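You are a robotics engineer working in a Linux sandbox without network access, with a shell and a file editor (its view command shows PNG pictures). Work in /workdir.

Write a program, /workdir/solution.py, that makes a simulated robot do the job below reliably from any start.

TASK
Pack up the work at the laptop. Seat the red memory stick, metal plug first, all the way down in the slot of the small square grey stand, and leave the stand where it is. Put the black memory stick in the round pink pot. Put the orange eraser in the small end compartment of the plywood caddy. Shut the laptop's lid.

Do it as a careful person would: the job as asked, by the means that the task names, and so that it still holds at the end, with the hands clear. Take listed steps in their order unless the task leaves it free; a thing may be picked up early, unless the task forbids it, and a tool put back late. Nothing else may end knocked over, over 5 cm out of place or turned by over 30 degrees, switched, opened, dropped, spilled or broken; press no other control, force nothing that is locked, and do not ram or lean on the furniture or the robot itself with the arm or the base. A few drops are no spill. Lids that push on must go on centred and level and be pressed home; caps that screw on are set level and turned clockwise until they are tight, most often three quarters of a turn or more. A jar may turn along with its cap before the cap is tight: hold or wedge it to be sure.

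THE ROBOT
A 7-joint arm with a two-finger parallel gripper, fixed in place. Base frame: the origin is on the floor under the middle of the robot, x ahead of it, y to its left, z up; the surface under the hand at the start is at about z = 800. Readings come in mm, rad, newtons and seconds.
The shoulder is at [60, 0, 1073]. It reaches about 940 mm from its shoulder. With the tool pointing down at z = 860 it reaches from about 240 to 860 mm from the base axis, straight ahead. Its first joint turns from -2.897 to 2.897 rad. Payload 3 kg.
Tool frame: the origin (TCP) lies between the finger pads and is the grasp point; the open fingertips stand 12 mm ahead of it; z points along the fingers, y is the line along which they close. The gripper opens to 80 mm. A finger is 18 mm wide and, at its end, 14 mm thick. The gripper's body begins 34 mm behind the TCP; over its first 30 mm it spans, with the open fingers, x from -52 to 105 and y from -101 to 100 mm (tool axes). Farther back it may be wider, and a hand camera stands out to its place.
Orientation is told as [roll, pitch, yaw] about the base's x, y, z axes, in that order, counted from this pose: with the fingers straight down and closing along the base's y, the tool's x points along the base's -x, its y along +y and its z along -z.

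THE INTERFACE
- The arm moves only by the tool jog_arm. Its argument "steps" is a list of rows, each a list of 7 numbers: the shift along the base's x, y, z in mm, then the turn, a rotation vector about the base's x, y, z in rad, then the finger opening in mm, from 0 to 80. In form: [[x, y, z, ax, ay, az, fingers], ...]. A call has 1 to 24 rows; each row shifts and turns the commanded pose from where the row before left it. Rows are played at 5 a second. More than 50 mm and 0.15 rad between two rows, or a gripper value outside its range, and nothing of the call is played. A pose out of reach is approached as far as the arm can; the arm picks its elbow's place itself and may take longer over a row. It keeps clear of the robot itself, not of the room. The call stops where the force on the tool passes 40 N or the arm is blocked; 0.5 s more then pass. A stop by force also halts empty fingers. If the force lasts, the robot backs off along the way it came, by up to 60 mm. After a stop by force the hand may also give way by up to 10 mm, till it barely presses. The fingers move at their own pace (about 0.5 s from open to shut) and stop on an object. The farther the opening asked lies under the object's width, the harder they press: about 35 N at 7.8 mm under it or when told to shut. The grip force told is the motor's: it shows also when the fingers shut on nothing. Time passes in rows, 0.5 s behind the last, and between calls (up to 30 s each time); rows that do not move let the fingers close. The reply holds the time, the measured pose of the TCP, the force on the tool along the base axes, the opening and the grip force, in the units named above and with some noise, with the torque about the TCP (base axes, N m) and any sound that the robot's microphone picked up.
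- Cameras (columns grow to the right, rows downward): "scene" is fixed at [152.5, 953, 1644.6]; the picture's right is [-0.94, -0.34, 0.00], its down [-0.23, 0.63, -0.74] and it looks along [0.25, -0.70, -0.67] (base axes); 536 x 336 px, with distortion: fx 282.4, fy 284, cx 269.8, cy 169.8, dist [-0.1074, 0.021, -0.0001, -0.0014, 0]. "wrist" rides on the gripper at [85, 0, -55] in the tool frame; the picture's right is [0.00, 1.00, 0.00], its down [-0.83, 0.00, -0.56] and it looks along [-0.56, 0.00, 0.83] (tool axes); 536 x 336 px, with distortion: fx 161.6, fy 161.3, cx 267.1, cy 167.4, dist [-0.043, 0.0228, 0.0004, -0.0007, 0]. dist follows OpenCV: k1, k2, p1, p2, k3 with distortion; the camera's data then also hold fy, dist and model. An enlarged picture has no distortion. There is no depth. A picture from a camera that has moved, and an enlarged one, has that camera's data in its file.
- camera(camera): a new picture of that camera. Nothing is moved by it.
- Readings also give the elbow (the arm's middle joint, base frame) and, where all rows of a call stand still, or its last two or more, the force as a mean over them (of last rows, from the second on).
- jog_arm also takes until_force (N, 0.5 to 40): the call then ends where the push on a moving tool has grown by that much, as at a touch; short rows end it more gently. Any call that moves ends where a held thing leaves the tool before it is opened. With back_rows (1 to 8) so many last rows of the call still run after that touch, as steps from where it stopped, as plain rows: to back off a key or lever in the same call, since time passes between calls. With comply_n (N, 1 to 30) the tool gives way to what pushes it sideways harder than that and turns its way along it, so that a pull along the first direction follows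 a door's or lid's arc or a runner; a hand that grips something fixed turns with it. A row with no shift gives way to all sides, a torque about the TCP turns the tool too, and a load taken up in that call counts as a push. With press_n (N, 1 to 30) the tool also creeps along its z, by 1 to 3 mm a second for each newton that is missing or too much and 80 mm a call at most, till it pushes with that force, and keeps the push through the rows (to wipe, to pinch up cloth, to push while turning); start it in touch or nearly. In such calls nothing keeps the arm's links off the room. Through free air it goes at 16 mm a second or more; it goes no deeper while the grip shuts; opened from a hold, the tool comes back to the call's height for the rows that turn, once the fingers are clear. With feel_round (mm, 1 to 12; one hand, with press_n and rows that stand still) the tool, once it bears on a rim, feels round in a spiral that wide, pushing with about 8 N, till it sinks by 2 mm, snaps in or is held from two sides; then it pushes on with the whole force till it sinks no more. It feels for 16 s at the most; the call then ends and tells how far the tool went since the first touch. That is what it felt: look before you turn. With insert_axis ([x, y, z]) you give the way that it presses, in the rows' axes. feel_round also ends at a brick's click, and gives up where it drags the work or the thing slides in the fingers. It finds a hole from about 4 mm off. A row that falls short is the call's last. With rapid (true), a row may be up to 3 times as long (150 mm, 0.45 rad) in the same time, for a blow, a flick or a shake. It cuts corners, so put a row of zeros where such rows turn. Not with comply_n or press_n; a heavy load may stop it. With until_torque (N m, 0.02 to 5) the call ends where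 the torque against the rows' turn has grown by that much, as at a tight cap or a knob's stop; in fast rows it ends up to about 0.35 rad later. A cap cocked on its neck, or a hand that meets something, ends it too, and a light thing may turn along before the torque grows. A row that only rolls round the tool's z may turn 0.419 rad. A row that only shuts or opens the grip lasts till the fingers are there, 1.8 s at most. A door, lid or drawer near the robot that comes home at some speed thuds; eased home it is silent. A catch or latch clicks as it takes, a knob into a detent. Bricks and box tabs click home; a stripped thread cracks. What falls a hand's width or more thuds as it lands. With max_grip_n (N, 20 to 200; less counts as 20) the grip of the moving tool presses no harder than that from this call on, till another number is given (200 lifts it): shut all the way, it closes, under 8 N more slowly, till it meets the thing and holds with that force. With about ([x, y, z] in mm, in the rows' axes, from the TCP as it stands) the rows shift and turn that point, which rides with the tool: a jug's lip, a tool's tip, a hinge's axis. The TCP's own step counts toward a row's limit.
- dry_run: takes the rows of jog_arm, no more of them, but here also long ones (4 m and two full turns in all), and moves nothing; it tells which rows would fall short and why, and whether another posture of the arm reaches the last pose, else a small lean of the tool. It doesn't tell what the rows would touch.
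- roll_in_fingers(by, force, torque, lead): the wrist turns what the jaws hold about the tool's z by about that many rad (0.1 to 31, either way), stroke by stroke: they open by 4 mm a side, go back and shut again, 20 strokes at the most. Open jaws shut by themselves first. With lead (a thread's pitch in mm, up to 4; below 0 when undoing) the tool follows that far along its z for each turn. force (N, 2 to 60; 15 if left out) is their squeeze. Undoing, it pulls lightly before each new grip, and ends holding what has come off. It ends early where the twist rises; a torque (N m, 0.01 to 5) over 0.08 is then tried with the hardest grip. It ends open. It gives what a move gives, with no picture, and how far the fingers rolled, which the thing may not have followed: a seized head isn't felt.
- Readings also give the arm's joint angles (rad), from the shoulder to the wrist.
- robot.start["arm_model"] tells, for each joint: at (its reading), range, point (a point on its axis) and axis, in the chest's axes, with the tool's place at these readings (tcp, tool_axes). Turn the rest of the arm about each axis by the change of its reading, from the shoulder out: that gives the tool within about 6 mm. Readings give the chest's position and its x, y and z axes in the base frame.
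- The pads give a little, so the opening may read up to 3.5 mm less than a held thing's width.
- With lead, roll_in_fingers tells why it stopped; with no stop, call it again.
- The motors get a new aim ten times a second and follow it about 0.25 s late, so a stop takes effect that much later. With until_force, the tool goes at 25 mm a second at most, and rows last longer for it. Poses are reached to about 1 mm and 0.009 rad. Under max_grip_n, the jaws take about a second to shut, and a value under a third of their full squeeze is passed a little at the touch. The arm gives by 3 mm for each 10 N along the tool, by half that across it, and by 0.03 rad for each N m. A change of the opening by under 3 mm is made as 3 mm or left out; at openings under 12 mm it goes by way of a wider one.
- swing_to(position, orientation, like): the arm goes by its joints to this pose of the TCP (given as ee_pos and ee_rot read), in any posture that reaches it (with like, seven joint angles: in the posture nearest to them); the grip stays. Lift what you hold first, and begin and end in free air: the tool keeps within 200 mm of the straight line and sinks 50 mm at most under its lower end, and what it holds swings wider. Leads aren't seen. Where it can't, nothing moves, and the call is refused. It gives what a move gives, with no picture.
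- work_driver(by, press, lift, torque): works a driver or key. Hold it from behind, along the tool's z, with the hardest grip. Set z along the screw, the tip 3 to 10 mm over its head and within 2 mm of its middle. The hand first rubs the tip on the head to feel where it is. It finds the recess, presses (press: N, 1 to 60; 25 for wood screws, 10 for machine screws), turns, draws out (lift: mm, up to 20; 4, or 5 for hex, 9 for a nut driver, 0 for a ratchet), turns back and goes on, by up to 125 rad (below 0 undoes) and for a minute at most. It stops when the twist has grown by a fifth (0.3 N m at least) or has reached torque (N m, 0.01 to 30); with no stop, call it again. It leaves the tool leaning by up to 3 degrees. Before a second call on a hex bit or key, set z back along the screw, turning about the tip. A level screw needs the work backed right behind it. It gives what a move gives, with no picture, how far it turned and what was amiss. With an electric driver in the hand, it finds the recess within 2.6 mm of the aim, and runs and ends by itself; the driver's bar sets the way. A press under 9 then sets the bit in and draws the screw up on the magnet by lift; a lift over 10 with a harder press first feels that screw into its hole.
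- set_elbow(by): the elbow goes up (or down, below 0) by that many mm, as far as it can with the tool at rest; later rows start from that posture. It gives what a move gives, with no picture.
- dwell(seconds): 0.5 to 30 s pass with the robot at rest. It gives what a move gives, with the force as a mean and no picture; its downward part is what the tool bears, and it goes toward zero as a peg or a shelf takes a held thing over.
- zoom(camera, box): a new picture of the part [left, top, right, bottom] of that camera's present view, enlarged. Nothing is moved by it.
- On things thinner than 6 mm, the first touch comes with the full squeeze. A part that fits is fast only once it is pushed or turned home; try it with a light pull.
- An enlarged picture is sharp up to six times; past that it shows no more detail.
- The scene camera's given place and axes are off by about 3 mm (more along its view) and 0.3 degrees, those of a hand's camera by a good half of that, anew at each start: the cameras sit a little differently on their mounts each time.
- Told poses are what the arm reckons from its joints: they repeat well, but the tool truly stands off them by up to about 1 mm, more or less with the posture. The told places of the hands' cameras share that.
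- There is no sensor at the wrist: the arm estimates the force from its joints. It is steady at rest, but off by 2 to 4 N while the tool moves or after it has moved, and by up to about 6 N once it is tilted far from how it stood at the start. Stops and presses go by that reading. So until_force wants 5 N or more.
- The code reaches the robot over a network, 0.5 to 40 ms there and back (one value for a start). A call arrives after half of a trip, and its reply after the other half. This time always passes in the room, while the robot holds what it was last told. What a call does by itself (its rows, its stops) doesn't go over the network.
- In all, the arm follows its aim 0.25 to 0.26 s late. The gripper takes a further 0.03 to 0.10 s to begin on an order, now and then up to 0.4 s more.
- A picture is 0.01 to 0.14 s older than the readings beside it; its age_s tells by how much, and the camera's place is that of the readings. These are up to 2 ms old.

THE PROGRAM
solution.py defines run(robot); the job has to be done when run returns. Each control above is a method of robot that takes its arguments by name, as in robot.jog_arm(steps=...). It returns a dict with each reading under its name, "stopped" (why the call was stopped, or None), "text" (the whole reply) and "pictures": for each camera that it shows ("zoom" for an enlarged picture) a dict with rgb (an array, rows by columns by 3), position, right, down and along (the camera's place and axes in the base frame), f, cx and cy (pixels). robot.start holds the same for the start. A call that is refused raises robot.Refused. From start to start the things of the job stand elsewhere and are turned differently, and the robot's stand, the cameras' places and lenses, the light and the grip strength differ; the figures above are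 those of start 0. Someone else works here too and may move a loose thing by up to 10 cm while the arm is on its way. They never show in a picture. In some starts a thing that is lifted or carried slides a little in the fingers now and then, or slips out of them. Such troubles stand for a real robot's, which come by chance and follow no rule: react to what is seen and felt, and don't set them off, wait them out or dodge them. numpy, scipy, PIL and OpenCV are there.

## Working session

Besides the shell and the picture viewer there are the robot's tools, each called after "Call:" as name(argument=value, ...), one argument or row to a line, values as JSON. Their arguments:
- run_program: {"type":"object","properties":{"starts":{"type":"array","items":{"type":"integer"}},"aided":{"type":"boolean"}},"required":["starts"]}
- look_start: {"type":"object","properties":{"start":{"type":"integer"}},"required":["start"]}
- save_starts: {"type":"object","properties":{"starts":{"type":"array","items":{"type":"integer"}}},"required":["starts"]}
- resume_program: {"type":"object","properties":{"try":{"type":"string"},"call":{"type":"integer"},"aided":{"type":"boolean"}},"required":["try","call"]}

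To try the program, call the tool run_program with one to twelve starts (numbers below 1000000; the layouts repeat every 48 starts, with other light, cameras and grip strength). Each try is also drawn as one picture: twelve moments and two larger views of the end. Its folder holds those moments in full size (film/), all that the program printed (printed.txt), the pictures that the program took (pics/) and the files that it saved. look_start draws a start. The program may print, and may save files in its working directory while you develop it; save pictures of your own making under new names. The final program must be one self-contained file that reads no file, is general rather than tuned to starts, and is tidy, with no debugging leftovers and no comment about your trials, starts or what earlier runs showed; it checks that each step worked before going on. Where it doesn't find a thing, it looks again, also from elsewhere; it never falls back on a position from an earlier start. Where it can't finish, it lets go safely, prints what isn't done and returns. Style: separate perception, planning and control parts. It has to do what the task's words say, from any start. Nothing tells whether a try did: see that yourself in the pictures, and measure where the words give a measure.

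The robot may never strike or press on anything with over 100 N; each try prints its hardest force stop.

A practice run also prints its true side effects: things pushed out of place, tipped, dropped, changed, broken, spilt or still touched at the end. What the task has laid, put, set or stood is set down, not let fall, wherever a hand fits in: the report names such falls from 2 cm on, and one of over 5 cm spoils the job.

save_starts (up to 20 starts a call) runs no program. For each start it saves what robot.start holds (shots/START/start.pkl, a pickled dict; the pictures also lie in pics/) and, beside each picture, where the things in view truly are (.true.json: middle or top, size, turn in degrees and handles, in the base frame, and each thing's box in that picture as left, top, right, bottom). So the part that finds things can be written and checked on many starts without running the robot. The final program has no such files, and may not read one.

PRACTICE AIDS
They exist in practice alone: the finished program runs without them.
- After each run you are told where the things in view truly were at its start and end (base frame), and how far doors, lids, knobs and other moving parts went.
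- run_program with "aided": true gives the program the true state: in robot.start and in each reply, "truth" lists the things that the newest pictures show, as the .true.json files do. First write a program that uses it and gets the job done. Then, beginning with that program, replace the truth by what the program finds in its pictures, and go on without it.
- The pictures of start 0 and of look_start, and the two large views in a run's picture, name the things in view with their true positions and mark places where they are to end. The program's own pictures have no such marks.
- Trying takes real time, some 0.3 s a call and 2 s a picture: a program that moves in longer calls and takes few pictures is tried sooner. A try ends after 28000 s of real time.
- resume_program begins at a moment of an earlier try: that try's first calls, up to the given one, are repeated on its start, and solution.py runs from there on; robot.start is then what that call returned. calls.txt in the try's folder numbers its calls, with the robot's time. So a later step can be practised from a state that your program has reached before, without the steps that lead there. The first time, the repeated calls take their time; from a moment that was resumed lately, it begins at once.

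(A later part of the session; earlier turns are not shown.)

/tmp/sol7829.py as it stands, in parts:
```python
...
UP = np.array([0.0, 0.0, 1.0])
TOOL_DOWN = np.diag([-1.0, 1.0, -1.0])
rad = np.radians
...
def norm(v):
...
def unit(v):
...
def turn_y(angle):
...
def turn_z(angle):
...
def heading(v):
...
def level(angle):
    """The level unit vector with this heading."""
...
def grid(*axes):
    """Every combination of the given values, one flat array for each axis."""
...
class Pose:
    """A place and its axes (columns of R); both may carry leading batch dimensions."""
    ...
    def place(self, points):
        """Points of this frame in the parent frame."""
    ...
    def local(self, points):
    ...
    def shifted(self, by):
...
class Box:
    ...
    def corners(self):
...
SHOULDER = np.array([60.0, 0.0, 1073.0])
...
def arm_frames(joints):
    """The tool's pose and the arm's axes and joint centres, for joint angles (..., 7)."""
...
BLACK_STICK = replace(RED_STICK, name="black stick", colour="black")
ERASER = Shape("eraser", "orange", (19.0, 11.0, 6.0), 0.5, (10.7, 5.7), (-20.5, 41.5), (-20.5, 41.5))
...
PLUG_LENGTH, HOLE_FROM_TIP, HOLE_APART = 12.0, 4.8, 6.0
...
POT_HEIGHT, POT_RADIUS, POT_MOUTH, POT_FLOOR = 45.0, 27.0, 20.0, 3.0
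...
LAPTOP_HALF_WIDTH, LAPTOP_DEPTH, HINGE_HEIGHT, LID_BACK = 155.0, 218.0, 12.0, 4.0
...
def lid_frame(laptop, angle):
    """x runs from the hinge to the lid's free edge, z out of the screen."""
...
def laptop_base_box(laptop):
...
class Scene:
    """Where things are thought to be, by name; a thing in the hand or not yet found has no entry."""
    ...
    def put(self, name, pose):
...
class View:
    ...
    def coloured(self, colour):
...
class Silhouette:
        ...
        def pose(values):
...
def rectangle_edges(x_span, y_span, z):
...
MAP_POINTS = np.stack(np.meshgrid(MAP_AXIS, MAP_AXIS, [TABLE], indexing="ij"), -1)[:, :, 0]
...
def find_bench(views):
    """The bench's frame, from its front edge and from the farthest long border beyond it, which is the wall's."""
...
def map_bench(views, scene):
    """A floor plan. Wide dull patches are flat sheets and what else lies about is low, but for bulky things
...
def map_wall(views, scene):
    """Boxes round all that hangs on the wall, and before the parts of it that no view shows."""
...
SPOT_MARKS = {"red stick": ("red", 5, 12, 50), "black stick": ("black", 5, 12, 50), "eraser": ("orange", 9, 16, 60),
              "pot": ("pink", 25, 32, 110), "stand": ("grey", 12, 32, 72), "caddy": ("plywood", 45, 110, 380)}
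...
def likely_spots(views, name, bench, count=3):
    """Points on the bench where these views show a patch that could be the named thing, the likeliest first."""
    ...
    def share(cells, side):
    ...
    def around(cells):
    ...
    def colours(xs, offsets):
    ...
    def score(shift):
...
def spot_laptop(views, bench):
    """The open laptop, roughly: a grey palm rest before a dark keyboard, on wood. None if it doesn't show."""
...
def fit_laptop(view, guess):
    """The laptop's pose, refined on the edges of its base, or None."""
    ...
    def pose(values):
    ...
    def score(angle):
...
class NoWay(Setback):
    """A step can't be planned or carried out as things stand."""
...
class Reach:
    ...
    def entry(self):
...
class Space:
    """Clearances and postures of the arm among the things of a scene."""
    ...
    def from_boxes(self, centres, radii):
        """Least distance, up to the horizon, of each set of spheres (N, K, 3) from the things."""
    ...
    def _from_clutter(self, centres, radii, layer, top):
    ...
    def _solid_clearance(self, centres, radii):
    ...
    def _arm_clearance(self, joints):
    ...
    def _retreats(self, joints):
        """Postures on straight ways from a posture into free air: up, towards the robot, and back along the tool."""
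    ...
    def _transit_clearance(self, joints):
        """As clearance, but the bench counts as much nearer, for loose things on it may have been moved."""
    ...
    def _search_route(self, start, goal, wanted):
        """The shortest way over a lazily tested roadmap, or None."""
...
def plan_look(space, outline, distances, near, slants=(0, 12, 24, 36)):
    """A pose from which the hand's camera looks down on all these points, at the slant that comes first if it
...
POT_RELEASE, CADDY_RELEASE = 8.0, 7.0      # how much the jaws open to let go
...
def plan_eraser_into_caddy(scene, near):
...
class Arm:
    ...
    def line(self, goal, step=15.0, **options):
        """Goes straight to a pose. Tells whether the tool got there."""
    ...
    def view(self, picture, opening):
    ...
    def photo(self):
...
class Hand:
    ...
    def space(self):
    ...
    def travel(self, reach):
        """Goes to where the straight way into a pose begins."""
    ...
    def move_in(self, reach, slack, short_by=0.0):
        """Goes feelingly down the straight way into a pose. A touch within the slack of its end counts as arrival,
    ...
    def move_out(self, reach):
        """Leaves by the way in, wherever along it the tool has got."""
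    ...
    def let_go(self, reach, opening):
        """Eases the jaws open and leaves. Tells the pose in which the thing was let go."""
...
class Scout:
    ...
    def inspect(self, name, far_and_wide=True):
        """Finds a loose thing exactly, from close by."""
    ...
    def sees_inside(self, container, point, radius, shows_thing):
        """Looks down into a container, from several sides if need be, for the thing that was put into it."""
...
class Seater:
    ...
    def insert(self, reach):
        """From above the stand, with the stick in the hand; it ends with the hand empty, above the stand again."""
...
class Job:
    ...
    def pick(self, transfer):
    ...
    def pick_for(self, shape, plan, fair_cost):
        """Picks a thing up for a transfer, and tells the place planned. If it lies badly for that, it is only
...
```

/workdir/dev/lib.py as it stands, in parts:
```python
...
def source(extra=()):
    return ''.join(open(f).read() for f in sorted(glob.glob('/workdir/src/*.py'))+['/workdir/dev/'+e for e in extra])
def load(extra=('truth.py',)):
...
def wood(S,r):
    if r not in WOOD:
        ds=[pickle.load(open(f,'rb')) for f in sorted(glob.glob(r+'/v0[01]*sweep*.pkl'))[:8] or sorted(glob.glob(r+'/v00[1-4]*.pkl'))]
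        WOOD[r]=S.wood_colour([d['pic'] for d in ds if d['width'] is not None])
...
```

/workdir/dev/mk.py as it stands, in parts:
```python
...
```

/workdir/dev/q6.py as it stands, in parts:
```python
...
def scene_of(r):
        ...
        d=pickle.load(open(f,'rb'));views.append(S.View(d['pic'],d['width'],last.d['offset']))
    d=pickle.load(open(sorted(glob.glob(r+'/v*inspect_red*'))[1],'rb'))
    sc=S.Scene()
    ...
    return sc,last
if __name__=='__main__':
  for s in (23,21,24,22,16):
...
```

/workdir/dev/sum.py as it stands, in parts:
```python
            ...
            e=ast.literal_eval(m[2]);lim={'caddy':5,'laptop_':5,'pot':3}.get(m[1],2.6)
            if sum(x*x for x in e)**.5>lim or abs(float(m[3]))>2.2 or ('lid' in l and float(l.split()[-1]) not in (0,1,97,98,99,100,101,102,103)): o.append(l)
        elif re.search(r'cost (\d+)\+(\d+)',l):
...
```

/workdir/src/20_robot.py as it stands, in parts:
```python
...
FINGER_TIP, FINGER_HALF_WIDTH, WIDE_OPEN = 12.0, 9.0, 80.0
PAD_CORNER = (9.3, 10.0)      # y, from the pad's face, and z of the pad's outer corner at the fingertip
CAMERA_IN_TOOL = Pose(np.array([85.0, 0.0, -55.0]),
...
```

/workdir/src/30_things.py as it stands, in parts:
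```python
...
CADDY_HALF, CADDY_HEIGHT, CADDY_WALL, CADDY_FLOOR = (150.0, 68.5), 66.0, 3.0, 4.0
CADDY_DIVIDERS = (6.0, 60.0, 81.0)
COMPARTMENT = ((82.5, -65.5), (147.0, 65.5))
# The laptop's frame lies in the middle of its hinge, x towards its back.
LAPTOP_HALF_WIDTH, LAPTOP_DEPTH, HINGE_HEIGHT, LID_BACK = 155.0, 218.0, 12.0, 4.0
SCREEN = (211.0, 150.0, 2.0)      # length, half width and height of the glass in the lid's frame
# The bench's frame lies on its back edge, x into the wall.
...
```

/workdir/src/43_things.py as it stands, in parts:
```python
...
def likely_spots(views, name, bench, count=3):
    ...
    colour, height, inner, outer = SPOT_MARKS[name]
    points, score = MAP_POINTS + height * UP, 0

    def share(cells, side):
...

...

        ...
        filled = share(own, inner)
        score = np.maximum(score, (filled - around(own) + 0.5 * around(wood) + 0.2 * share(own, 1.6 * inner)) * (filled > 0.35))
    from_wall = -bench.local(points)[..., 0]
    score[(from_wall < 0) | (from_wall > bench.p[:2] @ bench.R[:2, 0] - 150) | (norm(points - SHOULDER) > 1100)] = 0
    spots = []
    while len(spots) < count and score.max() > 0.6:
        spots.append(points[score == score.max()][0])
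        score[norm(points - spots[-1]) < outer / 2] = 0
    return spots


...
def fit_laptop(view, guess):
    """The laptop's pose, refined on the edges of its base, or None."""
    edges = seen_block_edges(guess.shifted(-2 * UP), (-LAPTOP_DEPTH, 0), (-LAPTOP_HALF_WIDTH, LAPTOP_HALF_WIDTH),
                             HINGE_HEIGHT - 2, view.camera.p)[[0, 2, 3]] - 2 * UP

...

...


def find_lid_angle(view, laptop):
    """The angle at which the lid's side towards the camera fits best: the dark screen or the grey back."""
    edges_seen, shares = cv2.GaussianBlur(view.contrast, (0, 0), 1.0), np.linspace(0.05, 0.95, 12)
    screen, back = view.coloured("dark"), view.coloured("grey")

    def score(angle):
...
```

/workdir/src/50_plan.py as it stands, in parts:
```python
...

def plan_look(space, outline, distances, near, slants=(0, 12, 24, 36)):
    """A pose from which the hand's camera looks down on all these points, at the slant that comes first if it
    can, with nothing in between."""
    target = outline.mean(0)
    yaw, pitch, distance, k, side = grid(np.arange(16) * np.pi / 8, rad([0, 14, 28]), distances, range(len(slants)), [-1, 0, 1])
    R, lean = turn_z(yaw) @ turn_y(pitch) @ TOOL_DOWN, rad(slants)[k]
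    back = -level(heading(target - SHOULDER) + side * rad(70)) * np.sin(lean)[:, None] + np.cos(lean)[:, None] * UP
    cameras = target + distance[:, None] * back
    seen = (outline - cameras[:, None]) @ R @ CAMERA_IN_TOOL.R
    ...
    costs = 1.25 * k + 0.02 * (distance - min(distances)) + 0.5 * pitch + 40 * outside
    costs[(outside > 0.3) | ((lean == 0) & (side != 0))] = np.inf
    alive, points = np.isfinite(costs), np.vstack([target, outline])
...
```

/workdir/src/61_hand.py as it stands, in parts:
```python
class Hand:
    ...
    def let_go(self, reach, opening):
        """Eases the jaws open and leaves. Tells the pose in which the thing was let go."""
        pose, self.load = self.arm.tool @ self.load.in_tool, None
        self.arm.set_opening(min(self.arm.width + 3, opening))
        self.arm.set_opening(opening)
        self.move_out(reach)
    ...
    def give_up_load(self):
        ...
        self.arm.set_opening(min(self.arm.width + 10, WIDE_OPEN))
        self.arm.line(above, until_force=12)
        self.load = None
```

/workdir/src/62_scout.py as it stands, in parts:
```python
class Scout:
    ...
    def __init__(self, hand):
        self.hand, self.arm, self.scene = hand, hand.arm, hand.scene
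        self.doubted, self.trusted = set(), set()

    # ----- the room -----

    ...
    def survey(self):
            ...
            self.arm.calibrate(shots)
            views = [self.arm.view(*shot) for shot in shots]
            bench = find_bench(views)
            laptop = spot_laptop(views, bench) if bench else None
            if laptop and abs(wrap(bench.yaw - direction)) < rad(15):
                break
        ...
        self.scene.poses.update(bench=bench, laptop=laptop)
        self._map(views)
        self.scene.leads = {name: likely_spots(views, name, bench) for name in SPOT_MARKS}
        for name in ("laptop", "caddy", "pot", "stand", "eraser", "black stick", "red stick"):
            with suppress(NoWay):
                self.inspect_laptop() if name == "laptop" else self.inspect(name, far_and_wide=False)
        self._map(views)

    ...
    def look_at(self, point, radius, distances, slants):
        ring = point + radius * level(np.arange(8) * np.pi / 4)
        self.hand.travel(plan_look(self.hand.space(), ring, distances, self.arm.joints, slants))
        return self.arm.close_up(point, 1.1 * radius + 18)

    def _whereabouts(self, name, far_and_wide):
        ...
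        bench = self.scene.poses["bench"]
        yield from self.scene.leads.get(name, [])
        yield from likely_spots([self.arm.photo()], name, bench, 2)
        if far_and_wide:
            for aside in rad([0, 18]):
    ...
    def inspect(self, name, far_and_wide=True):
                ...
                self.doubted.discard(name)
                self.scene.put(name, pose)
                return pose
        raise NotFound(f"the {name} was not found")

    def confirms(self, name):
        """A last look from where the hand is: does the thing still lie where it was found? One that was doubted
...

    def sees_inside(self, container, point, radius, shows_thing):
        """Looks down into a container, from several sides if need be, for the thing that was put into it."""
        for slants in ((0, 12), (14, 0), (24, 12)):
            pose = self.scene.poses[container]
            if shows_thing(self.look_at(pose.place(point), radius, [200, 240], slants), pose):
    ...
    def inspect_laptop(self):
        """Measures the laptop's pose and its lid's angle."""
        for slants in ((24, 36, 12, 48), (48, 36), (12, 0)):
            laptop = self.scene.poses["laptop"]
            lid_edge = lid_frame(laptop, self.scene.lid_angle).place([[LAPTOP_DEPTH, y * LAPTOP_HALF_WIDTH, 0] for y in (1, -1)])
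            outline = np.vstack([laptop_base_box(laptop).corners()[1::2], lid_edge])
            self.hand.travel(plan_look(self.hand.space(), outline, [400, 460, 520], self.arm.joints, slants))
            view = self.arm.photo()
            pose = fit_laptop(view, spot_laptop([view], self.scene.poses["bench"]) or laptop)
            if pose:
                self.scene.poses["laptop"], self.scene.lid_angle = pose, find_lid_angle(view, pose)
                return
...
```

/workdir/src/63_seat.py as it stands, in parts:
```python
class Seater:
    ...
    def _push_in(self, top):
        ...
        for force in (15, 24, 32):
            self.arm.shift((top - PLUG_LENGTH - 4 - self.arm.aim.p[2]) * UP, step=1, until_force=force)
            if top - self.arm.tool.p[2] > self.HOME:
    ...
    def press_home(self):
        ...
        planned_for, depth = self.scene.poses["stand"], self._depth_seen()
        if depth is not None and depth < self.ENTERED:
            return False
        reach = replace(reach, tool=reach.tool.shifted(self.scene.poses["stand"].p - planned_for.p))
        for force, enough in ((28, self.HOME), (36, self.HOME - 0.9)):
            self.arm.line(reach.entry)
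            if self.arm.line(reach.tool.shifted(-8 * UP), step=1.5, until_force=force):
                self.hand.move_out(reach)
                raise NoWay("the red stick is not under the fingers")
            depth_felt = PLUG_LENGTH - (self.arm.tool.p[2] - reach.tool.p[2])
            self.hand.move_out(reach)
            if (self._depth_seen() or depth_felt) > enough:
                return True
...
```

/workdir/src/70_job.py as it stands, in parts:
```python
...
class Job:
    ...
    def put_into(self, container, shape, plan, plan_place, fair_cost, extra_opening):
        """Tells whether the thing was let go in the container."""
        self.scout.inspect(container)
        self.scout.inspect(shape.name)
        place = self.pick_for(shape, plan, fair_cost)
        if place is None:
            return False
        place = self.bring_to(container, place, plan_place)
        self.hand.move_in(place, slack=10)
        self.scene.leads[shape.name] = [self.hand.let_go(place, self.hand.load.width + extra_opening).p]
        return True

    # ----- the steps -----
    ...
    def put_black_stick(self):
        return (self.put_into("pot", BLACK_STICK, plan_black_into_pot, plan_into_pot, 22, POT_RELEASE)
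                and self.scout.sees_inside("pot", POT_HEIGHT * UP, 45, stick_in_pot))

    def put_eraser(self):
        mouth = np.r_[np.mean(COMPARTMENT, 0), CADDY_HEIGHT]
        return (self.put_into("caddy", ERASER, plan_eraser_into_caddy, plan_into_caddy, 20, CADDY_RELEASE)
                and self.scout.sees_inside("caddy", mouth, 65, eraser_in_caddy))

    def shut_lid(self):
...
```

```bash
cd /workdir && cat > dev/r1.py <<'EOF'
import sys;sys.path.insert(0,'/workdir/dev')
from lib import *
import numpy as np,time
np.set_printoptions(suppress=True,precision=2,linewidth=200)
S=load()
def scene_at(r,pat):
    f=sorted(glob.glob(r+'/'+pat))[0]
    last=sample(S,f);views=[]
    for g in sorted(glob.glob(r+'/v0[01]*sweep*'))[:8]:
        views.append(sample(S,g))
    d=pickle.load(open(sorted(glob.glob(r+'/v*inspect_red*'))[1],'rb'))
    sc=S.Scene()
    for n,(p,R) in d['poses'].items(): sc.put(n,S.Pose(p,R))
    sc.plan,sc.wall_fittings=S.map_bench(views,sc),S.map_wall(views,sc)
    sc.poses.clear()
    for n,(p,R) in last.d['poses'].items(): sc.put(n,S.Pose(p,R))
    return sc,last
if __name__=='__main__':
    sc,last=scene_at('/workdir/runs/031_start34','v103*')
    print({n:p.p for n,p in sc.poses.items()})
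    near=np.array([0.66,0.37,0.02,2.34,-0.94,0.94,0.])
    t=S.plan_eraser_into_caddy(sc,near)
    del sc.poses['eraser']
    sp=S.Space(sc,21,t.load)
    print(t.pick.joints,t.place.joints,t.place.way_out,t.place.entry.p,t.place.tool.R[:,2])
    ends=np.array([t.pick.joints,t.place.joints])
    print(sp._transit_clearance(ends))
    q=ends[1:];tools=S.arm_frames(q)[0];hand=np.vstack([S.HAND_SPHERES,sp.fingers,sp.carried]);c=tools.place(hand[:,:3])
    print('solid',sp._solid_clearance(c,hand[:,3]),'arm',sp._arm_clearance(q),'boxes',sp.from_boxes(c,hand[:,3]),[ (sp._from_clutter(c,hand[:,3],*l),l[1]) for l in sp.plan.layers])
    R=sp._retreats(ends[1]);print(len(R),sp._transit_clearance(np.array(R)))
    for w in (25,14,8):
        t0=time.time();print(w,sp._search_route(*ends,w),time.time()-t0)
EOF
export OMP_NUM_THREADS=1 OPENBLAS_NUM_THREADS=1; python3 dev/r1.py
```

```text
{'bench': array([706.14, 705.32, 800.  ]), 'laptop': array([814.6 ,  53.72, 812.  ]), 'pot': array([227.69, 414.06, 800.  ]), 'stand': array([694.69, 244.11, 816.  ]), 'red stick': array([694.69, 244.11, 831.5 ]), 'caddy': array([734.24, 512.22, 800.  ]), 'eraser': array([475.28, 175.33, 806.  ])}
[ 0.69  0.15 -0.    2.55 -1.2   0.8  -0.64] [ 1.13  0.81 -0.27  1.35 -0.69  0.97  1.75] [-3.87 -4.61 54.8 ] [595.46 550.09 937.62] [ 0.63 -0.29 -0.72]
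[12.39  0.  ]
solid [0.] arm [32.09] boxes [17.03] [(array([40.]), 840.0), (array([0.]), 910.0), (array([31.79]), 1080.0), (array([933.57]), 1400.0)]
5 [ 0.    0.   28.19 34.35 40.1 ]
25 None 4.219813108444214
14 None 4.311270236968994
8 None 3.236363410949707
```

```bash
cd /workdir && cat > dev/r2.py <<'EOF'
import sys;sys.path.insert(0,'/workdir/dev')
from lib import *
import numpy as np,cv2
np.set_printoptions(suppress=True,precision=2,linewidth=200)
S=load();rad=np.radians
def parts(view,laptop):
    edges_seen, shares = cv2.GaussianBlur(view.contrast, (0, 0), 1.0), np.linspace(0.05, 0.95, 12)
    screen, back = view.coloured("dark"), view.coloured("grey");o=[]
    for angle in rad(np.arange(0,131.)):
        lid = S.lid_frame(laptop, angle)
        colour, (length, half_width, z) = (screen, S.SCREEN) if lid.local(view.camera.p)[2] > 0 else (back, (S.LAPTOP_DEPTH, S.LAPTOP_HALF_WIDTH, -S.LID_BACK))
        edges = S.rectangle_edges((20, length), (-half_width, half_width), z)[:3]
        outline = lid.place(edges[:, 0] + shares[:, None, None] * (edges[:, 1] - edges[:, 0]))
        face = lid.place(np.stack(S.grid(shares * length, (2 * shares - 1) * half_width, [z]), -1))
        o.append([view.sample(edges_seen, outline).mean(),view.sample(colour, face).mean(),S.unit(lid.local(view.camera.p)-[109,0,0])[2]])
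    return np.array(o)
out=[]
for f in sorted(glob.glob('/workdir/runs/0[23]*/v*inspect_laptop*.pkl')):
    V=sample(S,f)
    if not hasattr(V,'sc'): continue
    t=V.d['truth']['laptop lid'];true=100 if t['centre'][2]>900 else 0 if t['centre'][2]<815 else -1
    L=V.d['poses'];l=S.Pose(*L['laptop']);p=S.fit_laptop(V,S.spot_laptop([V],S.Pose(*L['bench'])) or l)
    if p is None: print(f,'no fit');continue
    out.append((f,true,parts(V,p),S.norm(p.p-V.sc.poses['laptop'].p)))
pickle.dump(out,open('/tmp/lid.pkl','wb'))
EOF
export OMP_NUM_THREADS=1 OPENBLAS_NUM_THREADS=1; time python3 dev/r2.py; cat > dev/r3.py <<'EOF'
import pickle,numpy as np
np.set_printoptions(suppress=True,precision=2,linewidth=200)
out=pickle.load(open('/tmp/lid.pkl','rb'));print(len(out))
for name,fn in dict(old=lambda P:P[:,0]+P[:,1],area=lambda P:P[:,0]+2*(P[:,1]-0.7)*np.minimum(1,2*abs(P[:,2])),area3=lambda P:P[:,0]+3*(P[:,1]-0.7)*np.minimum(1,1.5*abs(P[:,2]))).items():
    M=[];print(name)
    for f,true,P,e in out:
        s=fn(P);a=s.argmax();far=abs(np.arange(131)-true)>6;m=s[~far].max()-s[far].max();M.append(m)
        if m<0.15 or abs(a-true)>3: print('  ',f[14:],true,a,round(m,2),P[true],P[a],round(e,1))
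    print(np.percentile(M,[0,5,25,50]))
print(np.percentile([P[100,2] for f,t,P,e in out if t==100],[0,5,25,50,100]),np.percentile([P[0,1] for f,t,P,e in out if t==0],[0,5,25,50,100]),np.percentile([P[0,1] for f,t,P,e in out if t==100],[0,5,25,50,100]))
EOF
python3 dev/r3.py
```

```text
132
old
   022_start2/v047_inspect_laptop_.pkl 100 0 -0.13 [0.82 0.44 0.2 ] [ 0.86  0.58 -0.92] 2.2
   022_start6/v034_inspect_laptop_.pkl 100 0 -0.08 [0.79 0.48 0.22] [ 0.86  0.59 -0.92] 2.6
   023_start6/v050_inspect_laptop_.pkl 100 0 -0.09 [0.78 0.45 0.22] [ 0.85  0.59 -0.92] 2.5
   023_start6/v051_inspect_laptop_.pkl 100 98 0.03 [0.65 0.69 0.86] [0.66 0.69 0.84] 3.3
   029_start3/v046_inspect_laptop_.pkl 100 0 -0.07 [0.84 0.45 0.22] [ 0.83  0.58 -0.92] 1.8
   029_start3/v047_inspect_laptop_.pkl 100 94 0.02 [0.66 0.67 0.86] [0.65 0.73 0.8 ] 2.1
   031_start28/v065_inspect_laptop_.pkl 100 0 -0.13 [0.78 0.42 0.21] [ 0.82  0.59 -0.92] 6.6
   031_start31/v039_inspect_laptop_.pkl 100 0 -0.19 [0.77 0.39 0.19] [ 0.86  0.58 -0.92] 3.7
   031_start31/v040_inspect_laptop_.pkl 100 99 0.03 [0.66 0.69 0.87] [0.67 0.69 0.86] 3.3
[-0.19  0.03  0.32  0.39]
area
   022_start2/v047_inspect_laptop_.pkl 100 99 0.03 [0.82 0.44 0.2 ] [0.89 0.42 0.18] 2.2
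   022_start6/v034_inspect_laptop_.pkl 100 99 0.08 [0.79 0.48 0.22] [0.9  0.46 0.2 ] 2.6
   023_start6/v050_inspect_laptop_.pkl 100 99 0.08 [0.78 0.45 0.22] [0.9  0.46 0.2 ] 2.5
   023_start6/v051_inspect_laptop_.pkl 100 98 0.05 [0.65 0.69 0.86] [0.66 0.69 0.84] 3.3
   029_start3/v046_inspect_laptop_.pkl 100 99 0.1 [0.84 0.45 0.22] [0.91 0.44 0.2 ] 1.8
   029_start3/v047_inspect_laptop_.pkl 100 94 0.01 [0.66 0.67 0.86] [0.65 0.73 0.8 ] 2.1
   031_start28/v065_inspect_laptop_.pkl 100 98 0.0 [0.78 0.42 0.21] [0.84 0.41 0.17] 6.6
   031_start31/v039_inspect_laptop_.pkl 100 99 0.03 [0.77 0.39 0.19] [0.87 0.39 0.17] 3.7
   031_start31/v040_inspect_laptop_.pkl 100 99 0.02 [0.66 0.69 0.87] [0.67 0.69 0.86] 3.3
[0.   0.08 0.37 0.43]
area3
   022_start2/v047_inspect_laptop_.pkl 100 99 0.0 [0.82 0.44 0.2 ] [0.89 0.42 0.18] 2.2
   022_start6/v034_inspect_laptop_.pkl 100 99 0.1 [0.79 0.48 0.22] [0.9  0.46 0.2 ] 2.6
   023_start6/v050_inspect_laptop_.pkl 100 99 0.06 [0.78 0.45 0.22] [0.9  0.46 0.2 ] 2.5
   023_start6/v051_inspect_laptop_.pkl 100 98 0.05 [0.65 0.69 0.86] [0.66 0.69 0.84] 3.3
   029_start3/v046_inspect_laptop_.pkl 100 99 0.07 [0.84 0.45 0.22] [0.91 0.44 0.2 ] 1.8
   029_start3/v047_inspect_laptop_.pkl 100 94 0.0 [0.66 0.67 0.86] [0.65 0.73 0.8 ] 2.1
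   031_start28/v065_inspect_laptop_.pkl 100 90 -0.02 [0.78 0.42 0.21] [0.64 0.03 0.  ] 6.6
   031_start31/v039_inspect_laptop_.pkl 100 99 0.01 [0.77 0.39 0.19] [0.87 0.39 0.17] 3.7
   031_start31/v040_inspect_laptop_.pkl 100 93 -0.0 [0.66 0.69 0.87] [0.61 0.71 0.79] 3.3
[-0.02  0.07  0.44  0.48]
[0.19 0.22 0.62 0.64 0.87] [1. 1. 1. 1. 1.] [0.52 0.54 0.57 0.58 0.62]
real	0m29.453s
user	0m28.447s
sys	0m0.918s
```

```bash
cd /workdir && cat dev/ed.py && cat dev/t11.py && python3 - <<'EOF'
import sys;sys.path.insert(0,'dev')
from ed import sub
# lid angle
sub(43,'''    """The angle at which the lid's side towards the camera fits best: the dark screen or the grey back."""
    edges_seen, shares = cv2.GaussianBlur(view.contrast, (0, 0), 1.0), np.linspace(0.05, 0.95, 12)
    screen, back = view.coloured("dark"), view.coloured("grey")
''','''    """The angle at which the lid's side towards the camera fits best: the dark screen, which may mirror light,
    or the back, which is grey all over."""
    edges_seen, shares = cv2.GaussianBlur(view.contrast, (0, 0), 1.0), np.linspace(0.05, 0.95, 12)
    screen, back = view.coloured("dark"), np.where(view.coloured("grey") | ~view.unblocked, 1.0, -2.0)
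''')
# looking from a given side
sub(50,'''def plan_look(space, outline, distances, near, slants=(0, 12, 24, 36)):
    """A pose from which the hand's camera looks down on all these points, at the slant that comes first if it
    can, with nothing in between."""
    target = outline.mean(0)
    yaw, pitch, distance, k, side = grid(np.arange(16) * np.pi / 8, rad([0, 14, 28]), distances, range(len(slants)), [-1, 0, 1])
    R, lean = turn_z(yaw) @ turn_y(pitch) @ TOOL_DOWN, rad(slants)[k]
    back = -level(heading(target - SHOULDER) + side * rad(70)) * np.sin(lean)[:, None] + np.cos(lean)[:, None] * UP
''','''def plan_look(space, outline, distances, slants, headings, near):
    """A pose from which the hand's camera looks down on all these points with nothing in between: along one of
    these headings and, if it can, at the slant that comes first."""
    target, yaws, pitches = outline.mean(0), np.arange(16) * np.pi / 8, rad([0, 14, 28])
    yaw, pitch, distance, k, along = grid(yaws, pitches, distances, range(len(slants)), headings)
    R, lean = turn_z(yaw) @ turn_y(pitch) @ TOOL_DOWN, rad(slants)[k]
    back = -level(along) * np.sin(lean)[:, None] + np.cos(lean)[:, None] * UP
''')
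sub(50,"((lean == 0) & (side != 0))","((lean == 0) & (along != headings[0]))")
sub(62,'''        ring = point + radius * level(np.arange(8) * np.pi / 4)
        self.hand.travel(plan_look(self.hand.space(), ring, distances, self.arm.joints, slants))
''','''        ring = point + radius * level(np.arange(8) * np.pi / 4)
        headings = heading(point - SHOULDER) + rad([0, -70, 70])
        self.hand.travel(plan_look(self.hand.space(), ring, distances, slants, headings, self.arm.joints))
''')
sub(62,'''        for slants in ((24, 36, 12, 48), (48, 36), (12, 0)):
            laptop = self.scene.poses["laptop"]
            lid_edge = lid_frame(laptop, self.scene.lid_angle).place([[LAPTOP_DEPTH, y * LAPTOP_HALF_WIDTH, 0] for y in (1, -1)])
            outline = np.vstack([laptop_base_box(laptop).corners()[1::2], lid_edge])
            self.hand.travel(plan_look(self.hand.space(), outline, [400, 460, 520], self.arm.joints, slants))
            view = self.arm.photo()
''','''        laptop = self.scene.poses["laptop"]
        lid_edge = lid_frame(laptop, self.scene.lid_angle).place(np.stack(grid([LAPTOP_DEPTH], LAPTOP_SIDES, [0]), -1))
        outline = np.vstack([laptop_base_box(laptop).corners()[1::2], lid_edge])
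        from_front = laptop.yaw + rad([0, -20, 20, -40, 40])
        for slants in ((20, 28, 12, 36), (36, 44), (12, 0)):
            self.hand.travel(plan_look(self.hand.space(), outline, [400, 460, 520], slants, from_front, self.arm.joints))
            view = self.arm.photo()
''')
sub(30,'''SCREEN = (211.0''','''LAPTOP_SIDES = (-LAPTOP_HALF_WIDTH, LAPTOP_HALF_WIDTH)
SCREEN = (211.0''')
sub(30,"CADDY_DIVIDERS = (6.0, 60.0, 81.0)\n","")
sub(43,"(-LAPTOP_DEPTH, 0), (-LAPTOP_HALF_WIDTH, LAPTOP_HALF_WIDTH),\n                             HINGE_HEIGHT - 2,","(-LAPTOP_DEPTH, 0), LAPTOP_SIDES,\n                             HINGE_HEIGHT - 2,")
# spots: the middle of the patch
sub(43,'''    points, score = MAP_POINTS + height * UP, 0
''','''    points, scores, colours = MAP_POINTS + height * UP, [], []
''')
sub(43,'''        score = np.maximum(score, (filled - around(own) + 0.5 * around(wood) + 0.2 * share(own, 1.6 * inner)) * (filled > 0.35))
    from_wall = -bench.local(points)[..., 0]
    score[(from_wall < 0) | (from_wall > bench.p[:2] @ bench.R[:2, 0] - 150) | (norm(points - SHOULDER) > 1100)] = 0
    spots = []
    while len(spots) < count and score.max() > 0.6:
        spots.append(points[score == score.max()][0])
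        score[norm(points - spots[-1]) < outer / 2] = 0
    return spots
''','''        scores.append((filled - around(own) + 0.5 * around(wood) + 0.2 * share(own, 1.6 * inner)) * (filled > 0.35))
        colours.append(own)
    from_wall = -bench.local(points)[..., 0]
    on_bench = (from_wall > 0) & (from_wall < bench.p[:2] @ bench.R[:2, 0] - 150) & (norm(points - SHOULDER) < 1100)
    scores, spots = np.array(scores) * on_bench, []
    while len(spots) < count and scores.max() > 0.6:
        k, i, j = np.unravel_index(scores.argmax(), scores.shape)
        close = norm(points - points[i, j]) < outer / 2
        spots.append(np.average(points[close], 0, colours[k][close]))
        scores[:, close | (norm(points - spots[-1]) < outer / 2)] = 0
    return spots
''')
# whereabouts and late mapping
sub(62,'''        yield from self.scene.leads.get(name, [])
        yield from likely_spots([self.arm.photo()], name, bench, 2)
''','''        for lead in self.scene.leads.get(name, []):
            yield lead
            spots = likely_spots([self.arm.photo()], name, bench)
            yield from sorted(spots, key=lambda spot: norm(spot - lead))[:2]
''')
sub(62,'''        self.doubted, self.trusted = set(), set()
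''','''        self.doubted, self.trusted = set(), set()
        self.overview, self.mapped = [], set()
''')
sub(62,'''            views = [self.arm.view(*shot) for shot in shots]
            bench = find_bench(views)
            laptop = spot_laptop(views, bench) if bench else None
''','''            self.overview = [self.arm.view(*shot) for shot in shots]
            bench = find_bench(self.overview)
            laptop = spot_laptop(self.overview, bench) if bench else None
''')
sub(62,'''        self._map(views)
        self.scene.leads = {name: likely_spots(views, name, bench) for name in SPOT_MARKS}
''','''        self._map()
        self.scene.leads = {name: likely_spots(self.overview, name, bench) for name in SPOT_MARKS}
''')
sub(62,'''        self._map(views)

    def _map(self, views):
        self.scene.wall_fittings = []
        self.scene.plan, self.scene.wall_fittings = map_bench(views, self.scene), map_wall(views, self.scene)
''','''        self._map()

    def _map(self):
        """Maps as clutter whatever the overview shows besides the things found so far."""
        scene = self.scene
        scene.wall_fittings, self.mapped = [], self.mapped | set(scene.poses)
        scene.plan, scene.wall_fittings = map_bench(self.overview, scene), map_wall(self.overview, scene)
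''')
sub(62,'''                self.scene.put(name, pose)
                return pose
''','''                self.scene.put(name, pose)
                if far_and_wide and name not in self.mapped:
                    self._map()
                return pose
''')
sub(62,'''    def sees_inside(self, container, point, radius, shows_thing):
        """Looks down into a container, from several sides if need be, for the thing that was put into it."""
        for slants in ((0, 12), (14, 0), (24, 12)):
''','''    def sees_inside(self, name, container, point, radius, shows_thing):
        """Looks down into a container, from several sides if need be, for a thing that has left the hand near it."""
        released = name in self.mapped and name not in self.scene.poses
        if not released or norm((self.scene.leads[name][0] - self.scene.poses[container].place(point))[:2]) > 120:
            return False
        for slants in ((0, 12), (14, 0), (24, 12)):
''')
sub(70,'''        """Tells whether the thing was let go in the container."""
        self.scout.inspect(container)
        self.scout.inspect(shape.name)
        place = self.pick_for(shape, plan, fair_cost)
        if place is None:
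            return False
        place = self.bring_to(container, place, plan_place)
        self.hand.move_in(place, slack=10)
        self.scene.leads[shape.name] = [self.hand.let_go(place, self.hand.load.width + extra_opening).p]
        return True
''','''        self.scout.inspect(container)
        self.scout.inspect(shape.name)
        place = self.pick_for(shape, plan, fair_cost)
        if place:
            place = self.bring_to(container, place, plan_place)
            self.hand.move_in(place, slack=10)
            self.hand.let_go(place, self.hand.load.width + extra_opening)
''')
sub(70,'''        return (self.put_into("pot", BLACK_STICK, plan_black_into_pot, plan_into_pot, 22, POT_RELEASE)
                and self.scout.sees_inside("pot", POT_HEIGHT * UP, 45, stick_in_pot))
''','''        if self.scout.sees_inside(BLACK_STICK.name, "pot", POT_HEIGHT * UP, 45, stick_in_pot):
            return True
        self.put_into("pot", BLACK_STICK, plan_black_into_pot, plan_into_pot, 22, POT_RELEASE)
        return False
''')
sub(70,'''        return (self.put_into("caddy", ERASER, plan_eraser_into_caddy, plan_into_caddy, 20, CADDY_RELEASE)
                and self.scout.sees_inside("caddy", mouth, 65, eraser_in_caddy))
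''','''        if self.scout.sees_inside(ERASER.name, "caddy", mouth, 65, eraser_in_caddy):
            return True
        self.put_into("caddy", ERASER, plan_eraser_into_caddy, plan_into_caddy, 20, CADDY_RELEASE)
        return False
''')
sub(61,'''        """Eases the jaws open and leaves. Tells the pose in which the thing was let go."""
        pose, self.load = self.arm.tool @ self.load.in_tool, None
''','''        """Eases the jaws open and leaves. Tells the pose in which the thing was let go."""
        name, pose, self.load = self.load.shape.name, self.arm.tool @ self.load.in_tool, None
        self.scene.leads[name] = [pose.p]
''') if False else None
EOF
ls src; grep -n "def let_go" -A8 src/6*.py | head -20
```

```text
def sub(f,a,b,n=1):
    f='/workdir/src/'+[x for x in __import__('os').listdir('/workdir/src') if x.startswith(str(f))][0] if isinstance(f,int) else f
    s=open(f).read();assert s.count(a)>=1,(f,a);assert n!=1 or s.count(a)==1,(f,a,s.count(a));open(f,'w').write(s.replace(a,b))
from lib import *; S=load(); import numpy as np,time
rad=np.radians
for i in map(int,sys.argv[1:]):
    sc=S.truth_scene(things(i));q=np.array(start(i)['joint angles']);out=f'{i:2d} ';t=time.time()
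    def go(r,op,load=None):
        global q,out
        t1=time.time()
        try: w=S.Space(sc,op,load).route(q,r.joints)
        except S.NoWay: w=[];out+='ROUTE! '
        if time.time()-t1>4: out+=f'(t{time.time()-t1:.0f})'
        q=r.joints
    def look(name):
        global out
        h,r,d,sl=S.Scout.LOOKS.get(name,S.Scout.SMALL_LOOK)
        try: go(S.plan_look(S.Space(sc,34),np.r_[sc.poses[name].p[:2],800+h]+r*S.level(np.arange(8)*np.pi/4),d,q,sl),34)
        except S.NoWay: out+='LOOK! '
    def do(tag,tr):
        global out
        n=tr.load.shape.name;go(tr.pick,S.open_for(tr.load.width));del sc.poses[n];go(tr.place,tr.load.width,tr.load);th=sc.poses[n]=tr.place.tool@tr.load.in_tool
        out+=f'{tag} {tr.pick.cost:.0f}/{tr.place.cost:.0f} '
        if tag in('pot','cad'): out+=f'g{tr.place.clearance:.0f} m{th.place(tr.load.shape.middle)[2]-810:.0f} '
    def step(tag,sh,plan,limit):
        global out
        for k in range(2):
            look(sh.name)
            try:
                tr=plan(sc,q)
                if tr.cost<limit or k: return do(tag,tr)
                out+=f'[{tr.cost:.0f}]'
            except S.NoWay as e:
                if k: out+=f'{tag} NO {e}';return
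            try: do('rel',S.plan_relocation(sc,sh,q))
            except S.NoWay as e: out+=f'rel NO {e}'
    step('up',S.RED_STICK,S.plan_red_upright,22);look('stand');step('seat',S.RED_STICK,S.plan_red_into_stand,99);out+='| '
    look('pot');step('pot',S.BLACK_STICK,S.plan_black_into_pot,22);look('pot');out+='| '
    look('caddy');step('cad',S.ERASER,S.plan_eraser_into_caddy,20);look('caddy')
    r,side=S.plan_shut_lid(sc,q);go(r,0)
    print(out,f'{time.time()-t:.0f}s',flush=True)
10_head.py
20_robot.py
30_things.py
40_view.py
41_fit.py
42_room.py
43_things.py
50_plan.py
60_arm.py
61_hand.py
62_scout.py
63_seat.py
70_job.py
src/61_hand.py:61:    def let_go(self, reach, opening):
src/61_hand.py-62-        """Eases the jaws open and leaves. Tells the pose in which the thing was let go."""
src/61_hand.py-63-        pose, self.load = self.arm.tool @ self.load.in_tool, None
src/61_hand.py-64-        self.arm.set_opening(min(self.arm.width + 3, opening))
src/61_hand.py-65-        self.arm.set_opening(opening)
src/61_hand.py-66-        self.move_out(reach)
src/61_hand.py-67-        return pose
src/61_hand.py-68-
src/61_hand.py-69-    def set_down(self, reach):
```

```bash
cd /workdir && python3 - <<'EOF'
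import sys;sys.path.insert(0,'dev')
from ed import sub
sub(61,'''        pose, self.load = self.arm.tool @ self.load.in_tool, None
''','''        pose = self.arm.tool @ self.load.in_tool
        self.scene.leads[self.load.shape.name], self.load = [pose.p], None
''')
sub(61,'''        self.arm.line(above, until_force=12)
        self.load = None
''','''        self.scene.leads[self.load.shape.name], self.load = [self.arm.tool.p], None
        self.arm.line(above, until_force=12)
''')
sub(63,'''        if depth is not None and depth < self.ENTERED:
            return False
''','''        if depth is not None and not self.ENTERED < depth < self.HOME:
            return depth >= self.HOME
''')
sub(63,'''            if self.arm.line(reach.tool.shifted(-8 * UP), step=1.5, until_force=force):
                self.hand.move_out(reach)
                raise NoWay("the red stick is not under the fingers")
            depth_felt = PLUG_LENGTH - (self.arm.tool.p[2] - reach.tool.p[2])
            self.hand.move_out(reach)
''','''            self.arm.line(reach.tool.shifted(-(2 + force * ARM_GIVE) * UP), step=1.5, until_force=force)
            depth_felt = PLUG_LENGTH - (self.arm.tool.p[2] - reach.tool.p[2])
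            self.hand.move_out(reach)
            if depth_felt > PLUG_LENGTH + 3:
                raise NoWay("the red stick is not under the fingers")
''')
sub(63,"(top - PLUG_LENGTH - 4 - self.arm.aim.p[2])","(top - PLUG_LENGTH - 4 - self.arm.aim.p[2])")
sub(20,'''PAD_CORNER =''','''ARM_GIVE = 0.33      # mm by which the tool stays behind its aim for each newton
PAD_CORNER =''')
sub('/workdir/dev/t11.py',"d,q,sl),34)","d,sl,S.heading(sc.poses[name].p-S.SHOULDER)+rad([0,-70,70]),q),34)")
sub('/workdir/dev/t11.py',"    r,side=S.plan_shut_lid","""    L=sc.poses['laptop'];le=S.lid_frame(L,sc.lid_angle).place(np.stack(S.grid([218],S.LAPTOP_SIDES,[0]),-1));o=np.vstack([S.laptop_base_box(L).corners()[1::2],le])
    for sl in ((20,28,12,36),(36,44),(12,0)):
        try:
            r=S.plan_look(S.Space(sc,34),o,[400,460,520],sl,L.yaw+rad([0,-20,20,-40,40]),q);cam=r.tool@S.CAMERA_IN_TOOL
            out+=' lid cos %.2f c%.0f'%(S.unit(S.lid_frame(L,sc.lid_angle).local(cam.p)-[109,0,0])[2],r.cost)
            if sl[0]==20: go(r,34)
        except S.NoWay: out+=' LID LOOK! '
    r,side=S.plan_shut_lid""")
sub('/workdir/dev/sum.py',"not in (0,1,97,98,99,100,101,102,103))","not in (97,98,99,100,101,102,103) and 'shut_lid DONE' not in L[L.index(l)+1])")
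EOF
grep -h "pushed\|entered" runs/0[23]*/log.txt | grep pushed | awk '{print $3}' | sort -n | tr '\n' ' '; echo; grep -h depth_seen runs/0[23]*/log.txt | awk '{print $3}' | sort -n | tr '\n' ' '
cd dev; export OMP_NUM_THREADS=1 OPENBLAS_NUM_THREADS=1; (python3 t11.py $(seq 0 2 39) > /tmp/a.txt 2>&1 &) ; python3 t11.py $(seq 1 2 39) > /tmp/b.txt 2>&1; sleep 20; sort -n /tmp/a.txt /tmp/b.txt
```

```text
7.0 7.0 7.5 8.1 10.8 10.8 10.8 10.9 10.9 10.9 10.9 10.9 11.0 11.0 11.0 11.0 11.0 11.1 11.1 11.1 11.1 11.1 11.1 11.1 11.1 11.1 11.1 11.1 11.2 11.2 11.2 11.2 11.2 11.2 11.2 11.4 11.4 11.4 11.5 
None None None None None None 5.9 6.1 6.2 6.3 8.6 8.6 9.8 10.2 10.7 10.9 10.9 10.9 10.9 10.9 10.9 10.9 10.9 10.9 10.9 11.0 11.0 11.0 11.1 11.1 11.1 11.2 11.2 11.2 11.2 11.2 11.2 11.3 11.3 11.3 11.3 11.3 11.3 11.3 11.4 11.4 11.4 11.4 11.4 11.5 11.5 11.5 11.5 11.7 11.7 11.9  0 up 1/3 seat 0/0 | pot 0/5 g14 m31 | cad 5/8 g9 m24  lid cos 0.60 c3 lid cos 0.70 c7 lid cos 0.55 c0 9s
 1 up 6/4 seat 1/1 | pot 2/5 g14 m31 | cad 2/9 g7 m25  lid cos 0.67 c3 lid cos 0.70 c7 lid cos 0.55 c1 9s
 2 up 4/4 seat 1/0 | pot 7/5 g14 m31 | rel 4/3 cad 2/17 g4 m35  lid cos 0.60 c3 lid cos 0.72 c7 lid cos 0.55 c0 24s
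 3 rel 2/1 up 0/3 seat 1/1 | rel 2/1 pot 0/5 g14 m31 | rel 4/2 cad 0/10 g9 m28  lid cos 0.60 c2 lid cos 0.70 c7 lid cos 0.55 c0 16s
 4 up 4/4 seat 0/0 | pot 3/9 g47 m37 | rel 5/3 cad 0/10 g8 m28  lid cos 0.66 c2 lid cos 0.70 c8 lid cos 0.57 c0 13s
 5 up 4/4 seat 0/0 | pot 3/9 g47 m37 | cad 0/10 g8 m28  lid cos 0.66 c2 lid cos 0.70 c8 lid cos 0.57 c0 11s
 6 rel 2/1 up 0/3 seat 0/0 | pot 3/9 g55 m37 | cad 2/10 g7 m26  lid cos 0.66 c3 lid cos 0.70 c7 lid cos 0.57 c0 11s
 7 up 2/3 seat 2/0 | pot 1/5 g14 m31 | rel 0/2 cad 0/11 g7 m28  lid cos 0.60 c3 lid cos 0.70 c6 lid cos 0.55 c0 11s
 8 up 2/3 seat 0/0 | pot 1/5 g14 m31 | cad 1/11 g8 m28  lid cos 0.60 c3 lid cos 0.70 c6 lid cos 0.55 c0 8s
 9 up 2/2 seat 0/0 | pot 4/7 g27 m33 | cad 2/13 g5 m29  lid cos 0.66 c2 lid cos 0.70 c8 lid cos 0.57 c0 9s
10 up 2/2 seat 0/0 | pot 6/7 g27 m33 | cad 2/10 g6 m25  lid cos 0.67 c3 lid cos 0.70 c7 lid cos 0.55 c1 10s
11 rel 2/1 up 0/4 seat 1/1 | pot 4/7 g27 m33 | [23]rel 0/1 cad 0/22 g4 m42  lid cos 0.60 c1 lid cos 0.70 c7 lid cos 0.55 c0 27s
12 up 1/3 seat 1/0 | pot 0/5 g14 m31 | cad 2/12 g5 m27  lid cos 0.60 c3 lid cos 0.70 c6 lid cos 0.55 c0 8s
13 up 4/4 seat 0/0 | rel 2/1 pot 1/5 g14 m31 | cad 2/9 g7 m26  lid cos 0.60 c3 lid cos 0.70 c7 lid cos 0.55 c0 11s
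14 up 4/4 seat 0/0 | pot 0/5 g14 m31 | cad 2/10 g9 m27  lid cos 0.60 c3 lid cos 0.70 c6 lid cos 0.55 c0 8s
15 up 3/4 seat 0/0 | pot 5/7 g27 m33 | cad 1/11 g5 m26  lid cos 0.67 c2 lid cos 0.70 c7 lid cos 0.53 c3 12s
16 up 1/3 seat 0/0 | pot 0/5 g14 m31 | rel 3/2 cad 0/10 g8 m27  lid cos 0.60 c3 lid cos 0.70 c6 lid cos 0.57 c0 9s
17 up 4/4 seat 0/0 | pot 0/5 g14 m31 | rel 5/3 cad 0/10 g8 m27  lid cos 0.60 c3 lid cos 0.70 c6 lid cos 0.55 c0 10s
18 up 5/4 seat 1/0 | pot 0/5 g14 m31 | cad 6/9 g6 m25  lid cos 0.60 c3 lid cos 0.70 c6 lid cos 0.55 c0 8s
19 up 2/3 seat 2/3 | pot 1/5 g14 m31 | cad 0/10 g8 m28  lid cos 0.60 c3 lid cos 0.70 c6 lid cos 0.55 c0 9s
20 up 1/3 seat 0/0 | pot 0/5 g14 m31 | cad 1/9 g6 m24  lid cos 0.66 c3 lid cos 0.70 c7 lid cos 0.57 c0 8s
21 up 4/4 seat 0/0 | pot 7/5 g14 m31 | cad 2/11 g6 m26  lid cos 0.60 c3 lid cos 0.72 c7 lid cos 0.55 c0 21s
22 up 4/4 seat 0/0 | pot 0/5 g14 m31 | rel 4/3 cad 0/10 g7 m27  lid cos 0.60 c3 lid cos 0.70 c6 lid cos 0.55 c0 10s
23 rel 2/1 up 1/2 seat 1/1 | rel 4/1 pot 1/5 g14 m31 | cad 0/8 g6 m23  lid cos 0.66 c2 lid cos 0.70 c7 lid cos 0.57 c0 16s
24 up 2/3 seat 0/0 | pot 1/5 g14 m31 | cad 0/17 g5 m37  lid cos 0.60 c3 lid cos 0.70 c6 lid cos 0.55 c0 13s
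25 up 2/3 seat 0/0 | rel 2/1 pot 0/5 g14 m31 | cad 0/13 g6 m30  lid cos 0.60 c2 lid cos 0.70 c6 lid cos 0.55 c0 11s
26 up 1/3 seat 0/0 | pot 0/5 g14 m31 | cad 4/8 g7 m23  lid cos 0.60 c3 lid cos 0.70 c7 lid cos 0.55 c0 8s
27 up 1/3 seat 1/1 | pot 0/5 g14 m31 | cad 3/8 g8 m23  lid cos 0.60 c3 lid cos 0.70 c7 lid cos 0.55 c0 7s
28 up 4/4 seat 0/0 | pot 7/5 g14 m31 | cad 0/10 g8 m28  lid cos 0.66 c2 lid cos 0.70 c8 lid cos 0.57 c0 10s
29 up 2/3 seat 0/0 | rel 2/1 pot 0/5 g14 m31 | rel 0/2 cad 0/12 g5 m28  lid cos 0.60 c2 lid cos 0.70 c6 lid cos 0.55 c0 12s
30 up 2/4 seat 2/3 | pot 2/5 g14 m31 | rel 1/2 cad 0/12 g7 m28  lid cos 0.60 c2 lid cos 0.70 c8 lid cos 0.55 c0 14s
31 rel 3/1 up 0/3 seat 0/0 | pot 5/7 g27 m33 | cad 2/10 g5 m24  lid cos 0.67 c3 lid cos 0.70 c7 lid cos 0.55 c0 11s
32 up 4/4 seat 0/0 | pot 0/5 g14 m31 | cad 0/13 g5 m28  lid cos 0.67 c3 lid cos 0.70 c7 lid cos 0.55 c0 8s
33 up 2/4 seat 1/1 | pot 1/5 g14 m31 | cad 0/9 g6 m23  lid cos 0.60 c3 lid cos 0.70 c6 lid cos 0.55 c0 8s
34 up 2/2 seat 0/1 | pot 5/7 g27 m33 | cad 1/10 g6 m24  lid cos 0.67 c2 lid cos 0.70 c7 lid cos 0.55 c1 9s
35 up 3/4 seat 0/0 | pot 1/5 g14 m31 | cad 1/9 g9 m27  lid cos 0.66 c2 lid cos 0.70 c8 lid cos 0.55 c0 9s
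36 up 4/4 seat 0/0 | pot 0/5 g14 m31 | cad 0/9 g6 m23  lid cos 0.66 c2 lid cos 0.70 c7 lid cos 0.55 c0 8s
37 up 2/4 seat 0/0 | rel 2/1 pot 0/5 g14 m31 | cad 1/9 g8 m26  lid cos 0.60 c2 lid cos 0.70 c6 lid cos 0.55 c0 10s
38 rel 0/1 up 0/3 seat 1/2 | pot 2/5 g14 m31 | cad 6/10 g7 m26  lid cos 0.60 c3 lid cos 0.70 c6 lid cos 0.57 c0 10s
39 up 2/2 seat 0/0 | rel 2/1 pot 0/5 g14 m31 | (t5)cad 2/11 g8 m29  lid cos 0.60 c3 lid cos 0.70 c7 lid cos 0.55 c1 16s
```

```bash
cd /workdir && export OMP_NUM_THREADS=1 OPENBLAS_NUM_THREADS=1 && python3 dev/mk.py truth.py dbg.py
```

```text
(no output)
```

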